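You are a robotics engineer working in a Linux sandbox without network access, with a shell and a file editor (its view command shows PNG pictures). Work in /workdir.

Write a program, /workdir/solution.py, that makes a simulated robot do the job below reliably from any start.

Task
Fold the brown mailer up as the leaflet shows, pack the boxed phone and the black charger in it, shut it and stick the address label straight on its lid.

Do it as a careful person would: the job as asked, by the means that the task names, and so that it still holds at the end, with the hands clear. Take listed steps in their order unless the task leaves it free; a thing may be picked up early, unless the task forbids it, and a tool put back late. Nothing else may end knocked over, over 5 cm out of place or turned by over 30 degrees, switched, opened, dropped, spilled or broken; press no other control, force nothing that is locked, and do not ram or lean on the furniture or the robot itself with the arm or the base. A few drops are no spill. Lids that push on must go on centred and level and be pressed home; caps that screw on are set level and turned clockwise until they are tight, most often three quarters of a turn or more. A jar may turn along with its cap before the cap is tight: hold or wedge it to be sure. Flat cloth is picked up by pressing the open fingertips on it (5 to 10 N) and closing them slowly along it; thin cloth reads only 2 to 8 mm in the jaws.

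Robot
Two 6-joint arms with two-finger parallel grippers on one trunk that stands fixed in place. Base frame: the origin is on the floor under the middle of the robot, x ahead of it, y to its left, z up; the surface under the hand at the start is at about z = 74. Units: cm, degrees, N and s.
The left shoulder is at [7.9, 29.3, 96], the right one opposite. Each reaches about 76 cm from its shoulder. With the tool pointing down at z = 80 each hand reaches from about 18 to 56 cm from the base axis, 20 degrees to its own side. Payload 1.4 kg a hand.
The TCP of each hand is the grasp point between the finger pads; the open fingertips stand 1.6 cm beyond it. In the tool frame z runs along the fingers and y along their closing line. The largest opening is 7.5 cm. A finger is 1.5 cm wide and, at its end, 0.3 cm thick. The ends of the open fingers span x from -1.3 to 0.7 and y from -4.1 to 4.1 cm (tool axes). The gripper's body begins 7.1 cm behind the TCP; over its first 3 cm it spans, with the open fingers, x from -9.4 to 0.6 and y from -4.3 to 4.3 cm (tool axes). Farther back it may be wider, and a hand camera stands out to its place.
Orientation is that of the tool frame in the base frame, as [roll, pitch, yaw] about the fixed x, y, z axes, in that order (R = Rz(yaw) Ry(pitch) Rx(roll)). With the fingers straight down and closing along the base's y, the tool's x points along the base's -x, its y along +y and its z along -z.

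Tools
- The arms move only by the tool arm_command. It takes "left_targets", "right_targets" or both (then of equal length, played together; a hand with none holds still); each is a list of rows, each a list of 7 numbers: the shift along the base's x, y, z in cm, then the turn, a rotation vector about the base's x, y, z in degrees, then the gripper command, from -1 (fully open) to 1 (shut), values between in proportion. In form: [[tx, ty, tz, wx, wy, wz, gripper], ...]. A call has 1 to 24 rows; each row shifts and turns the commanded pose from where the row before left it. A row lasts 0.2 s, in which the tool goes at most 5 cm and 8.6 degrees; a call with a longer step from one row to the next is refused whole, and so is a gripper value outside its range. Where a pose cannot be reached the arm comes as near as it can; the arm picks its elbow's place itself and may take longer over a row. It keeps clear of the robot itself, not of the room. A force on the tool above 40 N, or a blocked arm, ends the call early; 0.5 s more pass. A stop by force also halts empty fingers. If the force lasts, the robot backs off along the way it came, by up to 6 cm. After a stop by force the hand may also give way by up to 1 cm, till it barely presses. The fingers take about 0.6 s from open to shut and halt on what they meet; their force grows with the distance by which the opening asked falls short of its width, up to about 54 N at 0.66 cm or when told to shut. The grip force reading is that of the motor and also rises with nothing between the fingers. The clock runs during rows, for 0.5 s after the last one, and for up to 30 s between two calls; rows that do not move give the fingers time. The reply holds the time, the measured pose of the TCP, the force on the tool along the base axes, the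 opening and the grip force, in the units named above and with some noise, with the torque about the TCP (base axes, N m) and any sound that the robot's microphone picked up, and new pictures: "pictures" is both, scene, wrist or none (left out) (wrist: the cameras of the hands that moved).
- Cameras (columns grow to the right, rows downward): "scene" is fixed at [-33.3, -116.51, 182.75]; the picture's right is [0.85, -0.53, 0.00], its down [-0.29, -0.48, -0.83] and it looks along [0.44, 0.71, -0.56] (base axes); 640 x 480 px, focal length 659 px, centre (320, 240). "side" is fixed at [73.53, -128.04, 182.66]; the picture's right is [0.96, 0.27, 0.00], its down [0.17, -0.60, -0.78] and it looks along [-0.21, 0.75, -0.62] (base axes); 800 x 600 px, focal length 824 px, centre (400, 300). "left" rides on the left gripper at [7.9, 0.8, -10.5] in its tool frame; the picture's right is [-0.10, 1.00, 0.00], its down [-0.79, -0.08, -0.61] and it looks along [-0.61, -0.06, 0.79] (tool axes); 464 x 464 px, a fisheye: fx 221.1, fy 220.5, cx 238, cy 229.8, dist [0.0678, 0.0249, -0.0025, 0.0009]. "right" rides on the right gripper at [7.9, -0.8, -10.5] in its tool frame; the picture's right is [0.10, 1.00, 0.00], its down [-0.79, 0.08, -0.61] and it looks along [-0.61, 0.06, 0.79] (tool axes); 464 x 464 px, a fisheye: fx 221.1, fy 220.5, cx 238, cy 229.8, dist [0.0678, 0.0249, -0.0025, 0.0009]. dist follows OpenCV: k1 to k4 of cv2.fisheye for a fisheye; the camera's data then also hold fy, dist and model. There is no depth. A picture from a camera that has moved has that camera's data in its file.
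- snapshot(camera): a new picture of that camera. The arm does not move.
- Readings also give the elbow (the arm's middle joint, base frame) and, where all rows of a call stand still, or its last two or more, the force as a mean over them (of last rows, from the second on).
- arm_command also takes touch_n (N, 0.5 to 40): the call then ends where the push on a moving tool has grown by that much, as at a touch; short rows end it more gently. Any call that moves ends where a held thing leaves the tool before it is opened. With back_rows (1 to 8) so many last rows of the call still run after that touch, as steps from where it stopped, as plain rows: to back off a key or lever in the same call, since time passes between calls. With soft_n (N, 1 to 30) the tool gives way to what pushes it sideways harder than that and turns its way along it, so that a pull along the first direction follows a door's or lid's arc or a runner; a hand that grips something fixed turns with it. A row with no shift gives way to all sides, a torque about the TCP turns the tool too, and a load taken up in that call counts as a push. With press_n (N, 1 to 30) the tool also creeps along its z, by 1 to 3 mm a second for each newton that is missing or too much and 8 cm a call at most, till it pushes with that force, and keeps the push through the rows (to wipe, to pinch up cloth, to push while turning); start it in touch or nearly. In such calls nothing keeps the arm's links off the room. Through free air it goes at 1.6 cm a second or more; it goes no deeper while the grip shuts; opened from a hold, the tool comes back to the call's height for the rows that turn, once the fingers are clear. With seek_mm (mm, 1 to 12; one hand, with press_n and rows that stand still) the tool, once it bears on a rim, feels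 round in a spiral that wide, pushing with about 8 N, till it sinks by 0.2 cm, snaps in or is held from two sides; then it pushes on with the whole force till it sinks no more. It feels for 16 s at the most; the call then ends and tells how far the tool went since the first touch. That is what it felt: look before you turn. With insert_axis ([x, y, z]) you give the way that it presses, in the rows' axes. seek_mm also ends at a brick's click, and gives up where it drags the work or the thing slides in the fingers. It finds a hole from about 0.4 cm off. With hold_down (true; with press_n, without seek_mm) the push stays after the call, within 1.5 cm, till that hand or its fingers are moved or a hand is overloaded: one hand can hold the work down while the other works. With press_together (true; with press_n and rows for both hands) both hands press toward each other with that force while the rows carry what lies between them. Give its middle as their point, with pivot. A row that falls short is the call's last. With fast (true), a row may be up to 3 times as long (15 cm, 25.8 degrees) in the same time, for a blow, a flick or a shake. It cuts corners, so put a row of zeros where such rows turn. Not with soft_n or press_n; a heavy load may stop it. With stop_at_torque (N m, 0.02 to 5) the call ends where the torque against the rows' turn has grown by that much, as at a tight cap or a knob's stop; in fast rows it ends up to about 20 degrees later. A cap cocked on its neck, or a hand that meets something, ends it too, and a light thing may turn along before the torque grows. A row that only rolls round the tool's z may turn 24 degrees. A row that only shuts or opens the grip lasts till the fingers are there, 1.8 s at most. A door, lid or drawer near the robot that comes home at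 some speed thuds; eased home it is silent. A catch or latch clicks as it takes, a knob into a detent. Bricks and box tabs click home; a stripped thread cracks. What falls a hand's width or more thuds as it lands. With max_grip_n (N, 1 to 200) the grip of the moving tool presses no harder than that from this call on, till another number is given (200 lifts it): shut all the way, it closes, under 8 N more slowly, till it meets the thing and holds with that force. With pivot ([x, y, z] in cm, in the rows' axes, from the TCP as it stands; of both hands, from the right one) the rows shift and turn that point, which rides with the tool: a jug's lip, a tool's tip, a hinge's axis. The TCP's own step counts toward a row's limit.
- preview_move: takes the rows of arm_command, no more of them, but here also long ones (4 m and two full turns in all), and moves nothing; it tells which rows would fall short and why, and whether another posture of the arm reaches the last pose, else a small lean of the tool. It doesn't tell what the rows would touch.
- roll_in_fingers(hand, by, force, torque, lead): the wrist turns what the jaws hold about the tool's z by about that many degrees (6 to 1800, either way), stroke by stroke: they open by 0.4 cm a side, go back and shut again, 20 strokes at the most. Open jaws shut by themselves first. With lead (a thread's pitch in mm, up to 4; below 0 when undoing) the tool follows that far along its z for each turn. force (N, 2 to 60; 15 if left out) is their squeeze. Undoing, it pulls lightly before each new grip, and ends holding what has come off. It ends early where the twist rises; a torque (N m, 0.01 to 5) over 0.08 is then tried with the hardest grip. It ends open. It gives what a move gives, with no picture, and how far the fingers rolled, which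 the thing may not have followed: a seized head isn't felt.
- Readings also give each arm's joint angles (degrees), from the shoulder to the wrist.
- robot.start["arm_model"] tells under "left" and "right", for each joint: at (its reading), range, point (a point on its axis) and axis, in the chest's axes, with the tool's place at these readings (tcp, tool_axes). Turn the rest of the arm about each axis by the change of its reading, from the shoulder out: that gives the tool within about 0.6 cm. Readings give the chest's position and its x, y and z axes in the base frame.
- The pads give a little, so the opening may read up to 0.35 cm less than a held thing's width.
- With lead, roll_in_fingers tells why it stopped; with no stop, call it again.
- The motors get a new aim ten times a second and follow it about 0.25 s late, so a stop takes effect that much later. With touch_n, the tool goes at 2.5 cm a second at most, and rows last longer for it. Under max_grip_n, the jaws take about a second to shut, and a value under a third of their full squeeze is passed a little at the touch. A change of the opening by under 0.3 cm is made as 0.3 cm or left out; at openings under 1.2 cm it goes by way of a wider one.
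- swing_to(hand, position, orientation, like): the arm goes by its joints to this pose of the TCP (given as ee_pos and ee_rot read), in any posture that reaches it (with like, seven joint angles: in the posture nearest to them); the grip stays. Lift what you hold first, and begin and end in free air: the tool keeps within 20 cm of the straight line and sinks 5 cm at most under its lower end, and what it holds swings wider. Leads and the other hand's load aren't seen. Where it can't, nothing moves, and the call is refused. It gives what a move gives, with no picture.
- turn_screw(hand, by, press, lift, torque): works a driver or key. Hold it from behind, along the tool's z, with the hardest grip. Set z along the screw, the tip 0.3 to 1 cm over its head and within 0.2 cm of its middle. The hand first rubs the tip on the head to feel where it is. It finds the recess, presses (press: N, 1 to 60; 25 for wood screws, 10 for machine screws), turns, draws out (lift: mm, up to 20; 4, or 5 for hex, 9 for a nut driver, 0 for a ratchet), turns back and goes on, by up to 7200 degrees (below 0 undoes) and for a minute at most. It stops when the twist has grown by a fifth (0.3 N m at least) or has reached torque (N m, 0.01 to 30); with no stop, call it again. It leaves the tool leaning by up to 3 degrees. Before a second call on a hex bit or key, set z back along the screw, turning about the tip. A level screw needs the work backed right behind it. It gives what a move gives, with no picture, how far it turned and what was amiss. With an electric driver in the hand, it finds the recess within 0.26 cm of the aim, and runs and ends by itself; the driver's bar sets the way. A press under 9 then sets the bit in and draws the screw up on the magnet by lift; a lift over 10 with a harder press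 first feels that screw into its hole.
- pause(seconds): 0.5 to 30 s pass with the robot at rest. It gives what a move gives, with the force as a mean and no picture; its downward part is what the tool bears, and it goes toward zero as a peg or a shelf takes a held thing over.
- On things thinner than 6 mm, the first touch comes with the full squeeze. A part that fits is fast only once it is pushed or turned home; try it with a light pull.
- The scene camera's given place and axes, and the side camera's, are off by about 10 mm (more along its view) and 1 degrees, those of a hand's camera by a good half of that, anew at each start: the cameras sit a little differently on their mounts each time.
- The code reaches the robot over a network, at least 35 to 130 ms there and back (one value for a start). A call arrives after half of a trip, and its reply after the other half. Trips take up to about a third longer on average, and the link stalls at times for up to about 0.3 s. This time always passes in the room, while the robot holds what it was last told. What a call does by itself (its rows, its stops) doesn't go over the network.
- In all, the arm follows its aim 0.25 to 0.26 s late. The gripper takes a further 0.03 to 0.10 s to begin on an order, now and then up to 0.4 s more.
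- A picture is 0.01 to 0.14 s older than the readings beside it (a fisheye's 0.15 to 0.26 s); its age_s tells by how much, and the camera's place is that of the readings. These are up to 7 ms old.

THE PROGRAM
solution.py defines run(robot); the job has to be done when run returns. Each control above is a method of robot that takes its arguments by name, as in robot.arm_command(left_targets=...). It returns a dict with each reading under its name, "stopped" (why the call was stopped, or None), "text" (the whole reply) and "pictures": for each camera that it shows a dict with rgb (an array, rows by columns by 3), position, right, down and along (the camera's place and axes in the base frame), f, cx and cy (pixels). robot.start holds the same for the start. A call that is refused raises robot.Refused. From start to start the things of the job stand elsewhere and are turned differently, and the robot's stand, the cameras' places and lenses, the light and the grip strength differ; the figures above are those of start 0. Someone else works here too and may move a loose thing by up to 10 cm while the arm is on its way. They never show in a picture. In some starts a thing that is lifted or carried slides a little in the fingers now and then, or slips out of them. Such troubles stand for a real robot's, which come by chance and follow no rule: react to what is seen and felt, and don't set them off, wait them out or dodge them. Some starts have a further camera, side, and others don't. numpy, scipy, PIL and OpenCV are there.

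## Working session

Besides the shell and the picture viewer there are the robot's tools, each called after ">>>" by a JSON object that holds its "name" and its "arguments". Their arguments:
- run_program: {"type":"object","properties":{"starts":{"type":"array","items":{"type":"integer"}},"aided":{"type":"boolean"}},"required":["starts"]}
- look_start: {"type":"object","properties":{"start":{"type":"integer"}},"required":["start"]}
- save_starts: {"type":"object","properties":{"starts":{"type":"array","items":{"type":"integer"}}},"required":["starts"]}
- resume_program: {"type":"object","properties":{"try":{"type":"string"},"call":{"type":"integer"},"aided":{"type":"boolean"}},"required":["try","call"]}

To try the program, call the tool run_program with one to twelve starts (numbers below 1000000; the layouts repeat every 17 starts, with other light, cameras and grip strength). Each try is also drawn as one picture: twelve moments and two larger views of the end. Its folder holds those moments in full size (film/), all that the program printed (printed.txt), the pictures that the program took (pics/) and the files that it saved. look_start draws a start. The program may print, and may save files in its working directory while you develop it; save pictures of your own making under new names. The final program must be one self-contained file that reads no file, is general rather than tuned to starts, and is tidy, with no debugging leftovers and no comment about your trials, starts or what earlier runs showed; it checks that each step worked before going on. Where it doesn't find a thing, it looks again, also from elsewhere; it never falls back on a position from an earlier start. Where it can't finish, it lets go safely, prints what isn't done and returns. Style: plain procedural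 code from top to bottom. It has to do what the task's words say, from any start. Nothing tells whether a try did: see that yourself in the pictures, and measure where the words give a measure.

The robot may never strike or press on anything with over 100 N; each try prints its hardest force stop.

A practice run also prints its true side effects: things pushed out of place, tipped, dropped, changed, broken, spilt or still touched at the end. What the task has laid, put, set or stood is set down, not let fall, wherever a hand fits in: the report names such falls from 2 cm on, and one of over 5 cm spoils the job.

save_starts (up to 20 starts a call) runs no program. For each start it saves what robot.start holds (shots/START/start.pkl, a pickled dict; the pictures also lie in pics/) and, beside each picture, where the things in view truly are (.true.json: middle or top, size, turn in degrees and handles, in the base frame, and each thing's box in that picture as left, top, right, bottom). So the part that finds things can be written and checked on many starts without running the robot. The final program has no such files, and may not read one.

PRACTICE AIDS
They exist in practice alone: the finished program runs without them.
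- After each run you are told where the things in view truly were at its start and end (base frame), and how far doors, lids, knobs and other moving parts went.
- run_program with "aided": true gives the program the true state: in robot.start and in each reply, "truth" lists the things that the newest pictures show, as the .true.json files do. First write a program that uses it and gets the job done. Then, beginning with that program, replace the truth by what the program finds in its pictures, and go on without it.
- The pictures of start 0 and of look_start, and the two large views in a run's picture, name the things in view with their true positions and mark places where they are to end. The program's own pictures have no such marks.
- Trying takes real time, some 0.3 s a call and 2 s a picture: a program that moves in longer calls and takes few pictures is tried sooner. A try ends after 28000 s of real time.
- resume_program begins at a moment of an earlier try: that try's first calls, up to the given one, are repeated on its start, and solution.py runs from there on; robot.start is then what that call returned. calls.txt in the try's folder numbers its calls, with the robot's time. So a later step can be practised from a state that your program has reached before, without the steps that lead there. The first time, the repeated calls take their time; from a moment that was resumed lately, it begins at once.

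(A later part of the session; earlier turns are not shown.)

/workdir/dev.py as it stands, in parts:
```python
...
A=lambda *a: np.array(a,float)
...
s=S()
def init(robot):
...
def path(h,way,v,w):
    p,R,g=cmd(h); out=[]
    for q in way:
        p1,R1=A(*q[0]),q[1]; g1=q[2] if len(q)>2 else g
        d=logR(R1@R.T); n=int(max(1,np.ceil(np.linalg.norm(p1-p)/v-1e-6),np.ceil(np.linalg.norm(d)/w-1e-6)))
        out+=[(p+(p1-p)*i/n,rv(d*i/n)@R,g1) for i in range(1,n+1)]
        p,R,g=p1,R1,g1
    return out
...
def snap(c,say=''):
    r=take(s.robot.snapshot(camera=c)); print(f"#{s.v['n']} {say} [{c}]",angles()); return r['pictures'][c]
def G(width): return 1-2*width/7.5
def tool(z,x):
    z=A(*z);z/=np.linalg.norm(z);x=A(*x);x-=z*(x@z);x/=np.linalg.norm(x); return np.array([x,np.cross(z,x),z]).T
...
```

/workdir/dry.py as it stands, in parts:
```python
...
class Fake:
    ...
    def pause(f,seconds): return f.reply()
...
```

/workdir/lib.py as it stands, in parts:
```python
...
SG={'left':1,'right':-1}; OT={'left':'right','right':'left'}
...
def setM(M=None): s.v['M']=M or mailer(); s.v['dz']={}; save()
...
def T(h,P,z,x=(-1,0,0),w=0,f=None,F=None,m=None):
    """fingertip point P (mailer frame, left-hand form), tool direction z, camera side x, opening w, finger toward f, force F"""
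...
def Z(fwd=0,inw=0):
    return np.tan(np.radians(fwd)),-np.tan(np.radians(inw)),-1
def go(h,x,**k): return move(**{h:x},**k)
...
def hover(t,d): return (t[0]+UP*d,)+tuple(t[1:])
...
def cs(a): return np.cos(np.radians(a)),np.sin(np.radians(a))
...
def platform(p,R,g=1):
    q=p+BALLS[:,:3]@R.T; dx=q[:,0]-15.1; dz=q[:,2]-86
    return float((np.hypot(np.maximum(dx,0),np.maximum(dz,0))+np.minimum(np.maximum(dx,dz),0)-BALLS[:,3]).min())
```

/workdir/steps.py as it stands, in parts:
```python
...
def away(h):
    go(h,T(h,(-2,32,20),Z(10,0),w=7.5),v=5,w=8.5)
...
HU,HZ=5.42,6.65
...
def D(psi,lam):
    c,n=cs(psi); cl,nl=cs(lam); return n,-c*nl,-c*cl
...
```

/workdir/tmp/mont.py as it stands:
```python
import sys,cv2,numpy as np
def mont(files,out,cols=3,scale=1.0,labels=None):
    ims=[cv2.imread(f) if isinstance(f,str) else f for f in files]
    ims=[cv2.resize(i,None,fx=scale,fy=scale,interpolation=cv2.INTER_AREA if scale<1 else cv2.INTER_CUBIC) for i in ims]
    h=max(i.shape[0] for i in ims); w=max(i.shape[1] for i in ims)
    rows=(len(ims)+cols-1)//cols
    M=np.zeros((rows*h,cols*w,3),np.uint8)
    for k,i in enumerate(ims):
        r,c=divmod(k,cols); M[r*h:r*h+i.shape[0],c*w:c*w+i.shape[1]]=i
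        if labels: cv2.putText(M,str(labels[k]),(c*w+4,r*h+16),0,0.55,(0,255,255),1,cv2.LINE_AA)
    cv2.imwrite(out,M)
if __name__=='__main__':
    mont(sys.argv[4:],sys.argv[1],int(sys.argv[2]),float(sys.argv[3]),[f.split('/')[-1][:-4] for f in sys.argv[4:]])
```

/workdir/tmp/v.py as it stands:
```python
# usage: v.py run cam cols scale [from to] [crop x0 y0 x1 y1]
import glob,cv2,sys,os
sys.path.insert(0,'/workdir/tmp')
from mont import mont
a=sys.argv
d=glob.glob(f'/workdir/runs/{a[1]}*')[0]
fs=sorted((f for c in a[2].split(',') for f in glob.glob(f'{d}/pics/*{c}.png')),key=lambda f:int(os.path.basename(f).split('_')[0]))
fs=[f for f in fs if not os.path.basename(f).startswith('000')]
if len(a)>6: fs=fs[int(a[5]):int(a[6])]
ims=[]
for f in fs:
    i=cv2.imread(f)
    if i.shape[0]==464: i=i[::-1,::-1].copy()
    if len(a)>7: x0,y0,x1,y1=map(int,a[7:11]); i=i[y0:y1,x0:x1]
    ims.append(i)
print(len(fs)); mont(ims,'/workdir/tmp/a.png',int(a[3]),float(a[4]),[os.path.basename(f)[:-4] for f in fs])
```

View /workdir/start0/pics/000_side.png

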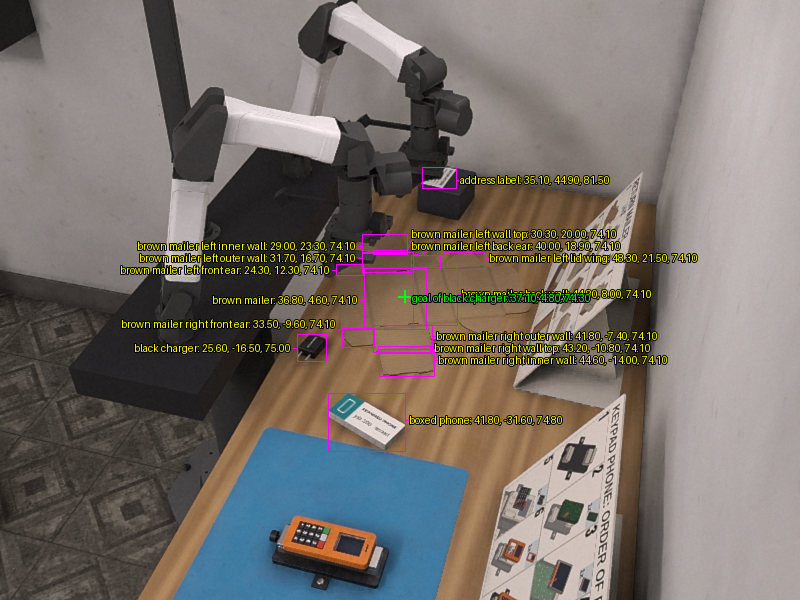

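View /workdir/tmp/a.png

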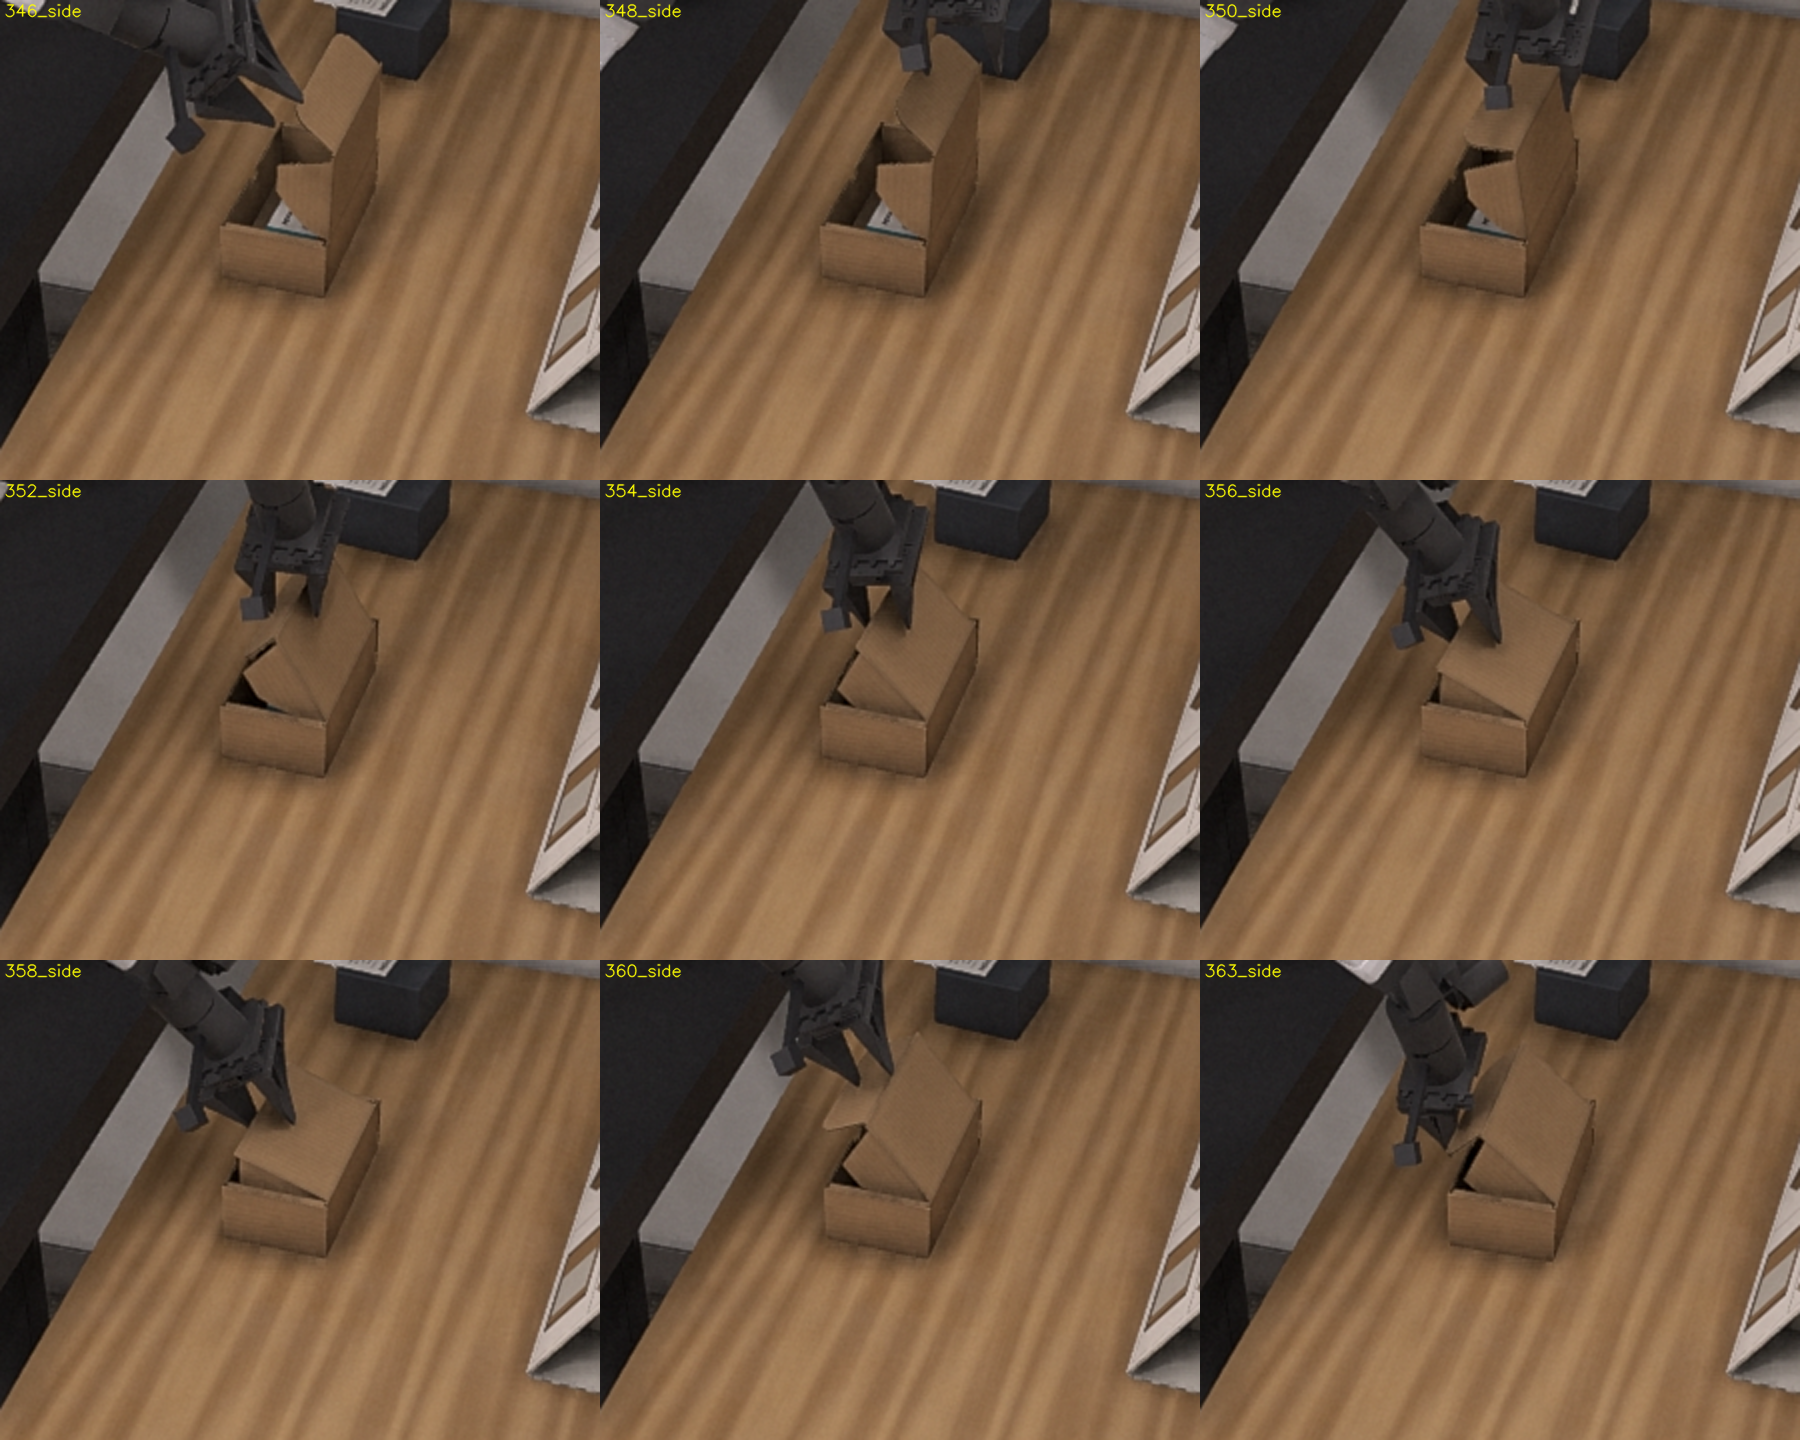

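```bash
cd /workdir; cat >> steps.py <<'E'
def lid_home(h,lam=22):
    def C(fold,fw,w,r=6.4,N=1.5):
        c,n=cs(fold); return T(h,(HU-r*n+.3*c,0,HZ+r*c+.3*n),D(fw,lam),x=O,w=w,f=BK,F=(0,0,-N))
    go(h,[C(65,22,5.5),C(67,18,7.5)],v=1,hold=1); snap('side','open')
    go(h,[C(75,14,7.5,7),C(83,10,7.5,7.5,2),C(90,8,7.5,8,3)],v=.7,hold=1,say='90'); snap('side','90')
    go(h,C(90,8,7.5,8,9),v=.7,hold=2,say='press'); snap('side','press')
    go(h,[C(90,8,7.5,8,1),C(70,8,7.5,8,0),C(40,8,7.5,10,0)],v=.7,hold=1); snap('side','free')
    s.robot.pause(seconds=10); snap('side','later')
E
cat > solution.py <<'E'
import sys; sys.path.insert(0,'/workdir')
from steps import *
def run(robot):
    init(robot)
    lid_home('right')
E
python dry.py 062 296
```

```text
dry ok
```

>>> {"name": "resume_program", "arguments": {"try": "062", "call": 299, "aided": true}}

```text
refused: try: one of 051_start0, 052_start0, 053_start0, 054_start0, 055_start0, 056_start0, 057_start0, 058_start0, 059_start0, 060_start0, 061_start0, 062_start0
```

>>> {"name": "resume_program", "arguments": {"try": "062_start0", "call": 299, "aided": true}}

```text
start 0: the program ran to its end; ended at 422 s after 10 calls; force stops 0; side effects: black charger was let fall 2 cm into its place; picture: runs/063_start0/film.png
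truly, at the start (base frame, cm): brown mailer middle [36.8, 4.6, 74.1], turned -67.0 degrees; boxed phone middle [41.8, -31.6, 74.8], turned -22.0 degrees; brown mailer inside top [37.1, 4.8, 74.3], turned -67.0 degrees; black charger middle [25.6, -16.5, 75.0], turned -101.0 degrees; address label middle [35.1, 44.9, 81.5], turned -98.0 degrees; brown mailer left outer wall middle [31.7, 16.7, 74.1], turned to -0.0 degrees (shut 90.0, open 0.0); brown mailer right front ear middle [33.5, -9.6, 74.1], turned to -0.0 degrees (shut 90.0, open 0.0); brown mailer left back ear middle [40.0, 18.9, 74.1], turned to 0.0 degrees (shut 90.0, open 0.0); brown mailer left wall top middle [30.3, 20.0, 74.1], turned to 0.0 degrees (shut 90.0, open 0.0); brown mailer left inner wall middle [29.0, 23.3, 74.1], turned to 0.0 degrees (shut 90.0, open 0.0); brown mailer left front ear middle [24.3, 12.3, 74.1], turned to -0.0 degrees (shut 90.0, open 0.0); brown mailer back wall middle [44.8, 8.0, 74.1], turned to -0.0 degrees (shut 90.0, open 0.0); brown mailer right outer wall middle [41.8, -7.4, 74.1], turned to -0.0 degrees (shut 90.0, open 0.0); brown mailer right wall top middle [43.2, -10.8, 74.1], turned to 0.0 degrees (shut 90.0, open 0.0); brown mailer left lid wing middle [48.3, 21.5, 74.1], turned to 0.0 degrees (shut 90.0, open 0.0); brown mailer right inner wall middle [44.6, -14.0, 74.1], turned to 0.0 degrees (shut 90.0, open 0.0)
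truly, at the end (base frame, cm): brown mailer middle [37.4, 5.8, 74.1], turned -94.0 degrees; boxed phone middle [37.2, 5.9, 75.1], turned 85.0 degrees; brown mailer inside top [37.8, 5.8, 74.3], turned -94.0 degrees; black charger middle [40.5, 7.4, 77.0], turned -94.0 degrees; address label middle [35.1, 44.9, 81.5], turned -98.0 degrees; brown mailer lid middle [37.4, 5.8, 80.4], turned to 91.3 degrees (shut 90.0, open 0.0); brown mailer front wall middle [31.9, 6.2, 77.4], turned to 89.2 degrees (shut 90.0, open 0.0); brown mailer tuck flap middle [32.2, 6.1, 77.3], turned to 88.3 degrees (shut 90.0, open 0.0); brown mailer right wall top middle [36.7, -3.7, 80.7], turned to 81.2 degrees (shut 90.0, open 0.0); brown mailer right lid wing middle [36.9, -2.7, 78.0], turned to 93.2 degrees (shut 90.0, open 0.0); brown mailer left wall top middle [38.0, 15.3, 80.7], turned to 81.8 degrees (shut 90.0, open 0.0); brown mailer right front ear middle [33.7, -3.5, 77.3], turned to 89.5 degrees (shut 90.0, open 0.0); brown mailer right inner wall middle [36.8, -3.3, 77.6], turned to 98.1 degrees (shut 90.0, open 0.0); brown mailer right outer wall middle [36.7, -4.0, 77.4], turned to 89.6 degrees (shut 90.0, open 0.0); brown mailer back wall middle [42.7, 5.5, 77.4], turned to 91.2 degrees (shut 90.0, open 0.0); brown mailer left lid wing middle [38.0, 14.4, 78.0], turned to 92.3 degrees (shut 90.0, open 0.0)
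truly, parts that move: brown mailer left outer wall turns from 90 (shut) to 0 (open) degrees: -0 at the start, -0 to -0 on the way, -0 at the end; brown mailer right front ear turns from 90 (shut) to 0 (open) degrees: -0 at the start, -0 to 89.5 on the way, 89.5 at the end; brown mailer left back ear turns from 90 (shut) to 0 (open) degrees: 0 at the start, 0 to 0 on the way, 0 at the end; brown mailer left wall top turns from 90 (shut) to 0 (open) degrees: 0 at the start, 0 to 81.9 on the way, 81.8 at the end; brown mailer left inner wall turns from 90 (shut) to 0 (open) degrees: 0 at the start, 0 to 97.5 on the way, 97.5 at the end; brown mailer left front ear turns from 90 (shut) to 0 (open) degrees: -0 at the start, -0 to 89.5 on the way, 89.5 at the end; brown mailer back wall turns from 90 (shut) to 0 (open) degrees: -0 at the start, -0 to 91.2 on the way, 91.2 at the end; brown mailer right outer wall turns from 90 (shut) to 0 (open) degrees: -0 at the start, -0 to 89.6 on the way, 89.6 at the end
resumed 401.0 400.9
#297 open [side] M=(38.2, 5.9, 74.1, -92.0, 0) bw=91 fw=89 l=60 lfe=90 llw=92 lwt=82 riw=98 rlw=93 row=90 rwt=81 tf=106
#298 90 r lag [2.32 1.27 2.15] [ 3. -6. -1.] F [ 0. -0.  4.] w 7.49 
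#299 90 [side] M=(37.6, 5.9, 74.1, -94.0, 0) bw=91 fw=89 l=82 lfe=90 llw=92 lwt=82 riw=98 rlw=93 row=90 rwt=81 tf=97
#300 press r lag [3.28 2.75 3.65] [ 6. -8.  0.] F [-0. -1. 10.] w 7.49 
#301 press [side] M=(37.4, 5.8, 74.1, -94.0, 0) bw=91 fw=89 l=91 lfe=90 llw=92 lwt=82 riw=98 rlw=93 row=90 rwt=81 tf=88
#303 free [side] M=(37.4, 5.8, 74.1, -94.0, 0) bw=91 fw=89 l=91 lfe=90 llw=92 lwt=82 riw=98 rlw=93 row=90 rwt=81 tf=88
#304 later [side] M=(37.4, 5.8, 74.1, -94.0, 0) bw=91 fw=89 l=91 lfe=90 llw=92 lwt=82 riw=98 rlw=93 row=90 rwt=81 tf=88
```

```bash
cd /workdir
ls shots/0/pics runs/00*/pics | head -60; cat shots/0/pics/*left*.true.json | head -c 3000; ls pics
```

```text
runs/002_start0/pics:
000_left.json
000_left.png
000_right.json
000_right.png
000_scene.json
000_scene.png
000_side.json
000_side.png

runs/003_start0/pics:
000_left.json
000_left.png
000_right.json
000_right.png
000_scene.json
000_scene.png
000_side.json
000_side.png
005_left.json
005_left.png
008_left.json
008_left.png
012_left.json
012_left.png
015_left.json
015_left.png
019_left.json
019_left.png
022_left.json
022_left.png
026_left.json
026_left.png

runs/004_start0/pics:
000_left.json
000_left.png
000_right.json
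000_right.png
000_scene.json
000_scene.png
000_side.json
000_side.png
006_left.json
006_left.png
009_left.json
009_left.png
013_left.json
013_left.png
016_left.json
016_left.png
020_left.json
020_left.png
027_right.json
027_right.png
030_right.json
030_right.png
034_right.json
034_right.png
037_right.json
{"time_s": 0.0, "things": [{"name": "brown mailer", "centre": [36.8, 4.6, 74.1], "size": [19.6, 10.8, 0.3], "yaw": -67.0, "tilt": 0, "foot_top_z": [74.0, 74.3], "box": [97, 86, 237, 210]}, {"name": "boxed phone", "centre": [41.8, -31.6, 74.8], "size": [13.2, 5.8, 1.7], "yaw": -22.0, "tilt": 0, "foot_top_z": [74.0, 75.7], "box": [2, 174, 46, 236]}, {"name": "brown mailer inside", "top": [37.1, 4.8, 74.3], "size": [15.2, 8.1], "yaw": -67.0}, {"name": "black charger", "centre": [25.6, -16.5, 75.0], "size": [6.6, 3.8, 2.1], "yaw": -101.0, "tilt": 0, "foot_top_z": [74.0, 76.1], "box": [11, 98, 57, 137]}, {"name": "address label", "centre": [35.1, 44.9, 81.5], "size": [9.6, 9.2, 0.0], "yaw": -98.0, "tilt": 0, "foot_top_z": [81.4, 81.6], "box": [401, 100, 494, 190]}, {"name": "brown mailer left outer wall", "centre": [31.7, 16.7, 74.1], "moves": "turns", "axis": [0.92, 0.39, 0.0], "pivot": [33.0, 13.7, 74.1], "now": -0.0, "shut_open": [90.0, 0.0], "box": [194, 62, 279, 155]}, {"name": "brown mailer right front ear", "centre": [33.5, -9.6, 74.1], "handles": [[34.6, -11.1, 74.1]], "moves": "turns", "axis": [-0.92, -0.39, 0.0], "pivot": [32.4, -7.5, 74.1], "now": -0.0, "shut_open": [90.0, 0.0], "box": [65, 125, 104, 174]}, {"name": "brown mailer left back ear", "centre": [40.0, 18.9, 74.1], "handles": [[39.0, 20.4, 74.1]], "moves": "turns", "axis": [0.92, 0.39, 0.0], "pivot": [41.2, 16.8, 74.1], "now": 0.0, "shut_open": [90.0, 0.0], "box": [237, 143, 279, 189]}, {"name": "brown mailer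 left wall top", "centre": [30.3, 20.0, 74.1], "moves": "turns", "axis": [0.92, 0.39, 0.0], "pivot": [30.5, 19.7, 74.1], "now": 0.0, "shut_open": [90.0, 0.0], "box": [243, 63, 281, 133]}, {"name": "brown mailer left inner wall", "centre": [29.0, 23.3, 74.1], "handles": [[28.0, 25.5, 74.1]], "moves": "turns", "axis": [0.92, 0.39, 0.0], "pivot": [30.2, 20.3, 74.1], "now": 0.0, "shut_open": [90.0, 0.0], "box": [247, 40, 324, 134]}, {"name": "brown mailer left front ear", "centre": [24.3, 12.3, 74.1], "handles": [[24.0, 14.1, 74.1]], "moves": "turns", "axis": [0.92, 0.39, 0.0], "pivot": [25.1, 10.0, 74.1], "now": -0.0, "shut_open": [90.0, 0.0], "box": [164, 36, 226, 90]}, {"name": "brown mailer back wall", "centre": [44.8, 8.0, 74.1], "moves": "turns", "axis": [0.39, -0.92, 0.0], "pivot": [41.8, 6.7, 74.1], "now": -0.0, "shut_open": [90.0, 0.0], "box": [142, 156, 255, 232]}, {"name": "brown mailer right outer wall", "centre": [41.8, -7.4, 74.1], "moves": "turns", "axis": [-0.92, -0.39, 0.0], "pivot": [40.6, -4.4, 74.1], "now": -0.0, "shut_open": [90.0, 0.0], "box": [77, 156, 143, 223]}, {"name": "brown mailer right wall top", "centre": [43.2, -10.8, 74.1], "moves": "turns", "axis": [-0.92, -0.39, 0.0], "pivot": [43.1, -10.4, 74.1], "now": 0.0, "shut_open": [90.0, 0.0], "box": [77, 178, 119, 223]}, {"name": "brown mailer left lid wing", "centre": [48.3, 21.5, 74.1], "handles": [[48.3, 24.1, 74.1]], "moves": "turns", "axis": [0.92, 0.39, 0.0], "pivot": [49.1, 19.2, 74.1], "now": 0.0
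```

View /workdir/runs/063_start0/film.png

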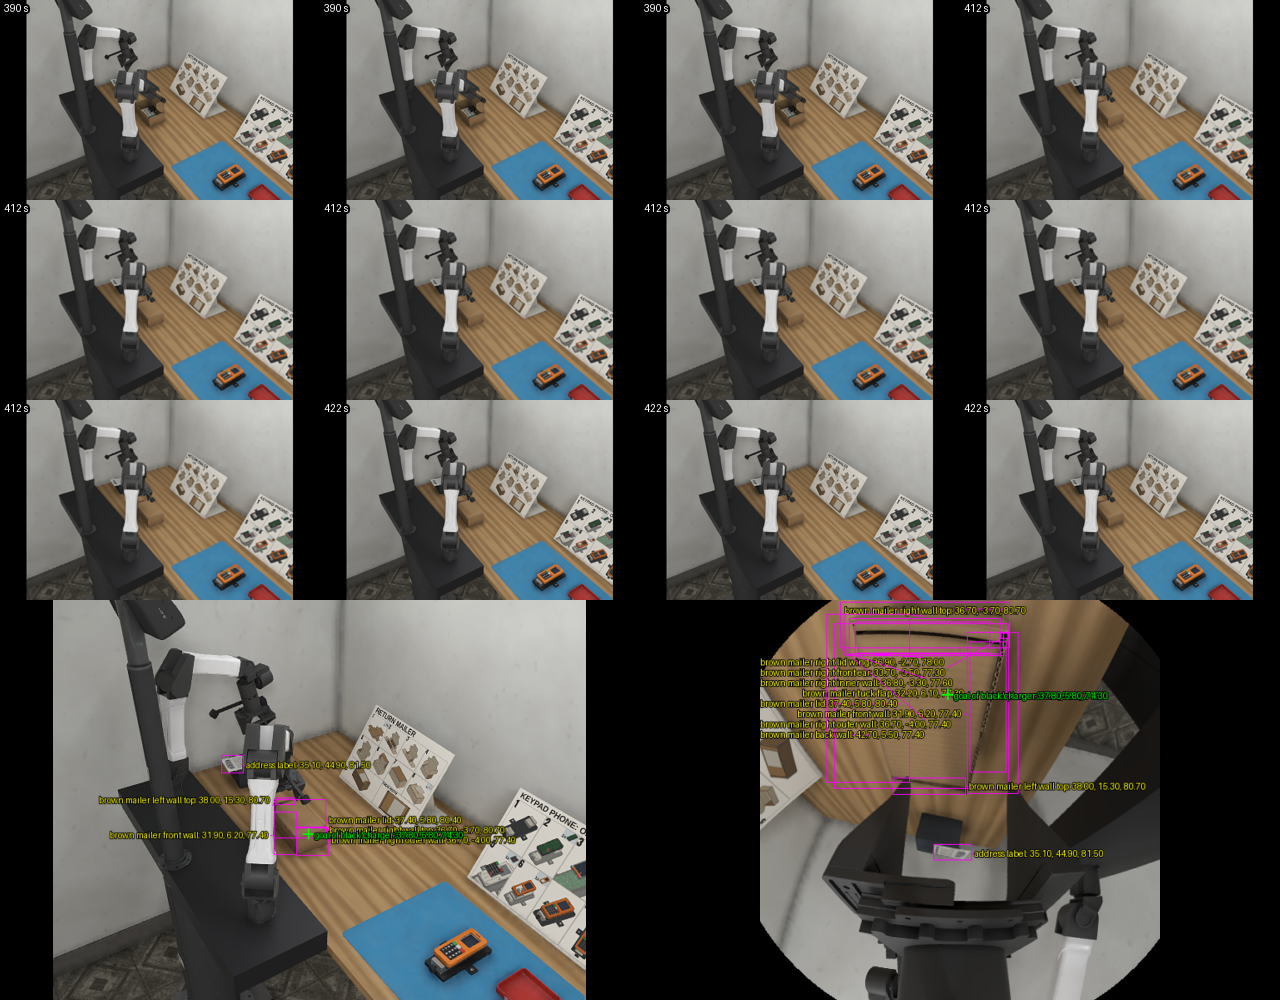

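```bash
cd /workdir; tail -3 runs/063*/calls.txt; cat > solution.py <<'E'
import sys; sys.path.insert(0,'/workdir')
from steps import *
def cam_pose(h,eye,target,upv=(0,0,1)):
    """tool pose that puts the hand camera at eye looking at target"""
    k=SG[h]; al=A(-.61,-.06*k,.79); dn=A(-.79,-.08*k,-.61)
    Rc=tool(al,dn); Rw=tool(A(*target)-A(*eye),upv); R=Rw@Rc.T
    return A(*eye)-R@A(7.9,.8*k,-10.5),R,-1
def run(robot):
    init(robot); setM(); away('right')
    h='left'
    go(h,(A(36,40,92),tool(Z(10,0),(-1,0,0))@Rz(0),-1),v=5,w=8,hold=2); snap(h)
    go(h,(A(36,40,92),tool(Z(25,0),(1,0,0))if 0 else tool(Z(20,-20),(0,-1,0)),-1),v=5,w=8,hold=2); snap(h)
    go(h,(A(36,33,88),tool(Z(20,-60),(0,-1,0)),-1),v=5,w=8,hold=2); snap(h)
    go(h,(A(40,25,95),tool(Z(20,0),(-1,0,0)),-1),v=5,w=8,hold=2); snap(h)
    go(h,(A(52,14,95),tool(Z(45,0),(-1,0,0)),-1),v=5,w=8,hold=2); snap(h); snap('side')
E
python dry.py 063 304; cat start0/pics/000_left.json
```

```text
307 411.8 s snapshot
308 422.4 s pause
309 422.4 s snapshot
dry ok
{"position": [27.73, 17.59, 106.04], "right": [0.0968, 0.9953, -0.0051], "down": [0.789, -0.0737, 0.61], "along": [0.6067, -0.063, -0.7924], "f": 221.1, "cx": 238.0, "cy": 229.8, "fy": 220.5, "dist": [0.0678, 0.0249, -0.0025, 0.0009], "model": "fisheye", "age_s": 0.221}run 13 {'left reach': (6, 2.5, array([ 19.,  14., 126.,  53., 150., 118.]))}
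```

```bash
cd /workdir; sed -i 's/go(h,(A(36,33,88),tool(Z(20,-60),(0,-1,0)),-1)/go(h,(A(38,38,87),tool(Z(45,-35),(-1,-1,0)),-1)/' solution.py; python dry.py 063 304
```

```text
dry ok
```

>>> {"name": "resume_program", "arguments": {"try": "063_start0", "call": 309, "aided": true}}

```text
start 0: the program ran to its end; ended at 437 s after 12 calls; force stops 0; side effects: black charger was let fall 2 cm into its place; picture: runs/064_start0/film.png
truly, at the start (base frame, cm): brown mailer middle [36.8, 4.6, 74.1], turned -67.0 degrees; boxed phone middle [41.8, -31.6, 74.8], turned -22.0 degrees; brown mailer inside top [37.1, 4.8, 74.3], turned -67.0 degrees; black charger middle [25.6, -16.5, 75.0], turned -101.0 degrees; address label middle [35.1, 44.9, 81.5], turned -98.0 degrees; brown mailer left outer wall middle [31.7, 16.7, 74.1], turned to -0.0 degrees (shut 90.0, open 0.0); brown mailer right front ear middle [33.5, -9.6, 74.1], turned to -0.0 degrees (shut 90.0, open 0.0); brown mailer left back ear middle [40.0, 18.9, 74.1], turned to 0.0 degrees (shut 90.0, open 0.0); brown mailer left wall top middle [30.3, 20.0, 74.1], turned to 0.0 degrees (shut 90.0, open 0.0); brown mailer left inner wall middle [29.0, 23.3, 74.1], turned to 0.0 degrees (shut 90.0, open 0.0); brown mailer left front ear middle [24.3, 12.3, 74.1], turned to -0.0 degrees (shut 90.0, open 0.0); brown mailer back wall middle [44.8, 8.0, 74.1], turned to -0.0 degrees (shut 90.0, open 0.0); brown mailer right outer wall middle [41.8, -7.4, 74.1], turned to -0.0 degrees (shut 90.0, open 0.0); brown mailer right wall top middle [43.2, -10.8, 74.1], turned to 0.0 degrees (shut 90.0, open 0.0); brown mailer left lid wing middle [48.3, 21.5, 74.1], turned to 0.0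 degrees (shut 90.0, open 0.0); brown mailer right inner wall middle [44.6, -14.0, 74.1], turned to 0.0 degrees (shut 90.0, open 0.0)
truly, at the end (base frame, cm): address label middle [35.1, 44.9, 81.5], turned -98.0 degrees; brown mailer left wall top middle [38.0, 15.3, 80.7], turned to 81.8 degrees (shut 90.0, open 0.0); brown mailer back wall middle [42.7, 5.5, 77.4], turned to 91.2 degrees (shut 90.0, open 0.0); brown mailer lid middle [37.4, 5.8, 80.4], turned to 91.3 degrees (shut 90.0, open 0.0); brown mailer left inner wall middle [37.9, 14.9, 77.6], turned to 97.5 degrees (shut 90.0, open 0.0); brown mailer left outer wall middle [38.0, 15.6, 77.4], turned to 89.6 degrees (shut 90.0, open 0.0); brown mailer right wall top middle [36.7, -3.7, 80.7], turned to 81.2 degrees (shut 90.0, open 0.0); brown mailer tuck flap middle [32.2, 6.1, 77.3], turned to 88.3 degrees (shut 90.0, open 0.0); brown mailer front wall middle [31.9, 6.2, 77.4], turned to 89.2 degrees (shut 90.0, open 0.0); brown mailer right outer wall middle [36.7, -4.0, 77.4], turned to 89.6 degrees (shut 90.0, open 0.0); leaflet middle [76.4, 5.0, 87.3], turned -93.0 degrees; label feeder middle [38.7, 44.4, 77.7], turned -98.0 degrees; key mat middle [41.9, -59.5, 78.7], turned -90.0 degrees; inner frame middle [44.8, -59.5, 78.1], turned -90.0 degrees; front cover middle [44.8, -59.5, 78.2], turned -90.0 degrees; phone body middle [44.8, -59.5, 77.4], turned -90.0 degrees
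truly, parts that move: brown mailer left outer wall turns from 90 (shut) to 0 (open) degrees: -0 at the start, -0 to 89.6 on the way, 89.6 at the end; brown mailer right front ear turns from 90 (shut) to 0 (open) degrees: -0 at the start, -0 to 89.5 on the way, 89.5 at the end; brown mailer left back ear turns from 90 (shut) to 0 (open) degrees: 0 at the start, 0 to 0 on the way, 0 at the end; brown mailer left wall top turns from 90 (shut) to 0 (open) degrees: 0 at the start, 0 to 81.8 on the way, 81.8 at the end; brown mailer left inner wall turns from 90 (shut) to 0 (open) degrees: 0 at the start, 0 to 97.5 on the way, 97.5 at the end; brown mailer left front ear turns from 90 (shut) to 0 (open) degrees: -0 at the start, -0 to -0 on the way, -0 at the end; brown mailer back wall turns from 90 (shut) to 0 (open) degrees: -0 at the start, -0 to 91.2 on the way, 91.2 at the end; brown mailer right outer wall turns from 90 (shut) to 0 (open) degrees: -0 at the start, -0 to 89.6 on the way, 89.6 at the end
resumed 422.4 411.7
#305  [left] M=(37.4, 5.8, 74.1, -94.0, 0) bw=91 fw=89 l=91 liw=98 low=90 lwt=82 rfe=90 riw=98 rlw=93 row=90 rwt=81 tf=88
#307  [left] M=(37.4, 5.8, 74.1, -94.0, 0) bw=91 fw=89 l=91 liw=98 low=90 lwt=82 rfe=90 riw=98 rlw=93 row=90 rwt=81 tf=88
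#309  [left] M=(37.4, 5.8, 74.1, -94.0, 0) bw=91 fw=89 l=91 liw=98 low=90 lwt=82 rfe=90 riw=98 rlw=93 row=90 rwt=81 tf=88
#311  [left] M=(37.4, 5.8, 74.1, -94.0, 0) bw=91 fw=89 l=91 liw=98 llw=92 low=90 lwt=82 rfe=90 riw=98 row=90 rwt=81 tf=88
#313  [left] M=(37.4, 5.8, 74.1, -94.0, 0) bw=91 fw=89 l=91 liw=98 low=90 lwt=82 rfe=90 riw=98 rlw=93 row=90 rwt=81 tf=88
#314  [side] M=(37.4, 5.8, 74.1, -94.0, 0) bw=91 fw=89 l=91 liw=98 low=90 lwt=82 rfe=90 riw=98 rlw=93 row=90 rwt=81 tf=88
```

```bash
cd /workdir; python tmp/v.py 064 left 3 1.4
```

```text
5
```

View /workdir/tmp/a.png

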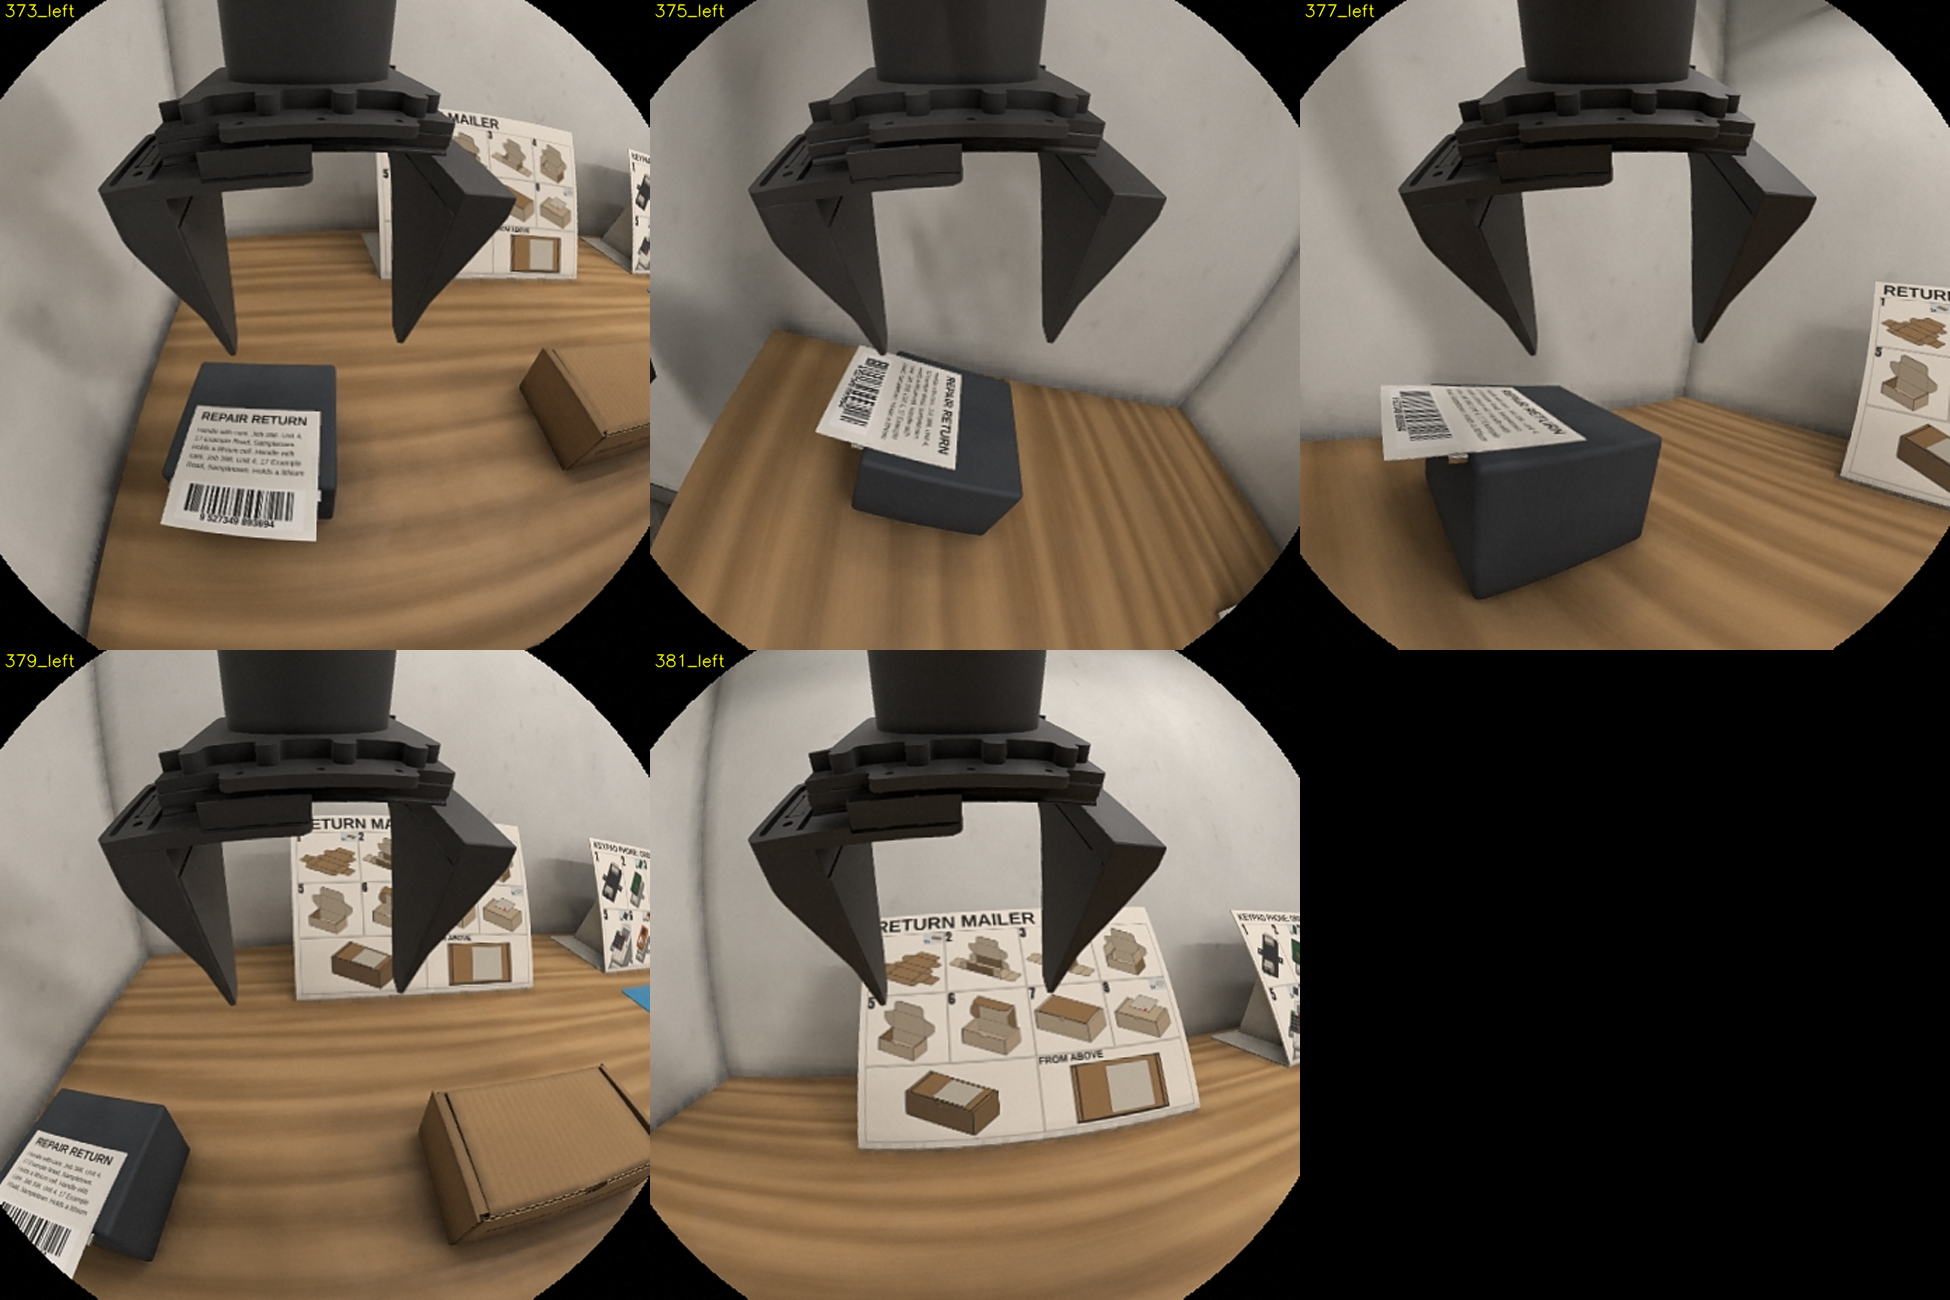

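```bash
cd /workdir; cat > tmp/t.py <<'E'
import sys,pickle,json,glob; sys.path.insert(0,'/workdir')
from lib import *
def truth(n):
    T={}
    for p in glob.glob(f'/workdir/shots/{n}/pics/*.true.json'):
        for x in json.load(open(p))['things']: T[x['name']]=x
    return T
if __name__=='__main__':
  st=pickle.load(open('/workdir/shots/0/start.pkl','rb')); arm=Arm(st['arm_model']['left'])
  print(arm.rng,arm.pt,arm.ax,arm.tcp,arm.at)
  for n in range(17):
    T_=truth(n); L=T_['address label']; Q=Rz(L['yaw']+90); c=A(*L['centre']); out=[]
    for az in (-45,0,45):
      for pitch in (15,30,45,60):
        best=None
        for side in (1,-1):
            co,si=cs(pitch); R=Q@Rz(az)@tool((co,0,-si),(0,side,0)); P=c+Q@A(-3.4,0,0.3); p=P-R[:,2]*1.6
            q,e=arm.ik(p,R); W=arm.fk(q)[2]
            if e<.2 and platform(p,R)>.5:
                d=np.linalg.norm((W[4]-A(7.9,29.3,0))[:2])
                best=f'{d:.0f}'
        out.append(best or '--')
      out.append('|')
    print(n,L['centre'],L['yaw'],' '.join(out))
E
python tmp/t.py
```

```text
[[-148.  173.]
 [ -88.  118.]
 [   2.  175.]
 [ -88.   88.]
 [   2.  178.]
 [-118.  118.]] [[  6.    30.    91.91]
 [  7.86  29.28  96.  ]
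 [ 16.57  25.9  120.69]
 [ 40.07  16.8  119.61]
 [ 43.75  15.37 112.21]
 [ 40.05  16.78 108.68]] [[ 0.    0.   -1.  ]
 [ 0.36  0.93  0.  ]
 [ 0.36  0.93  0.  ]
 [ 0.36  0.93  0.  ]
 [ 0.93 -0.36 -0.  ]
 [ 0.    0.01  1.  ]] [35.61 16.7  95.59] [21.18 20.72 85.51 73.82 89.59 21.13]
0 [35.1, 44.9, 81.5] -98.0 -- 39 39 38 | -- 28 29 30 | -- -- 19 23 |
1 [57.8, 30.5, 81.5] -52.0 32 35 38 42 | 33 43 45 48 | -- -- -- -- |
2 [39.6, 27.2, 81.5] -55.0 -- -- 20 24 | 28 29 29 31 | -- 40 39 38 |
3 [50.4, 32.7, 81.5] -66.0 29 31 34 37 | 28 25 29 33 | 44 44 45 45 |
4 [46.2, 37.6, 81.5] -73.0 31 33 34 37 | -- 22 26 30 | 36 36 37 39 |
5 [37.4, 39.1, 81.5] -80.0 31 31 31 32 | -- -- 20 24 | 24 25 26 28 |
6 [44.1, 31.4, 81.5] -76.0 27 28 30 33 | -- 19 22 27 | 36 36 36 37 |
7 [35.3, 43.9, 81.5] -55.0 -- 25 27 29 | -- -- 17 22 | 30 30 31 31 |
8 [57.0, 34.0, 81.5] -124.0 -- -- -- -- | 42 43 45 48 | 30 33 37 41 |
9 [48.0, 37.7, 81.5] -119.0 -- 49 48 48 | 35 37 38 40 | -- 25 29 33 |
10 [31.9, 34.0, 81.5] -59.0 -- -- 18 20 | -- 17 18 15 | -- 29 29 28 |
11 [57.2, 43.9, 81.5] -72.0 43 45 47 49 | 32 34 38 42 | 36 46 48 50 |
12 [40.1, 47.1, 81.5] -98.0 -- 44 44 43 | -- 32 33 35 | -- 20 24 28 |
13 [50.2, 29.7, 81.5] -76.0 31 33 35 38 | -- 25 28 33 | 42 42 43 43 |
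14 [36.5, 49.3, 81.5] -97.0 -- 44 43 42 | -- 32 33 35 | -- 19 23 27 |
15 [44.2, 27.0, 81.5] -80.0 25 27 30 32 | -- 19 22 27 | 37 37 37 38 |
16 [36.1, 35.8, 81.5] -96.0 -- 32 32 32 | -- 19 21 24 | -- 20 15 19 |
```

```bash
cd /workdir; cat >> steps.py <<'E'
def label_pose(h,c,Q,pitch,az,w,depth=1.4,dz=0,du=0,side=-1,back=0):
    R=Q@Ry(pitch)@Rz(az)@tool((1,0,0),(0,side,0)); P=c+Q@A(-4.6+depth+du,0,dz)
    return P-R[:,2]*(1.6+back),R,G(w)
def label_pick(h='left',pitch=35,az=-10):
    L=s.v['truth']['address label']; c=A(*L['centre']); Q=Rz(L['yaw']+90)
    P=lambda w,p=pitch,**k:label_pose(h,c,Q,p,az,w,**{'dz':.3,**k})
    go(h,[hover(P(4),7)],v=5,w=8,hold=1); snap(h); go(h,[P(4,du=-2.5,dz=3),P(4,du=-2.5),P(4)],v=1.5,hold=2,say='in'); snap(h); snap('side')
    go(h,P(0),hold=4,say='pinch'); snap(h); print(s.v['truth']['address label'])
    go(h,P(0,dz=2,du=.3),v=.7,hold=1,say='2'); snap('side'); print(s.v['truth']['address label'])
    go(h,P(0,dz=5,du=1),v=.7,hold=1,say='5'); snap('side'); print(s.v['truth']['address label'])
    go(h,P(0,dz=10,du=2),v=.7,hold=1,say='10'); snap('side'); snap(h); print(s.v['truth']['address label'])
E
cat > solution.py <<'E'
import sys; sys.path.insert(0,'/workdir')
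from steps import *
def run(robot):
    init(robot)
    label_pick()
E
tail -2 runs/064*/calls.txt; python dry.py 064 314
```

```text
320 437.1 s snapshot
321 437.1 s snapshot
dry ok
```

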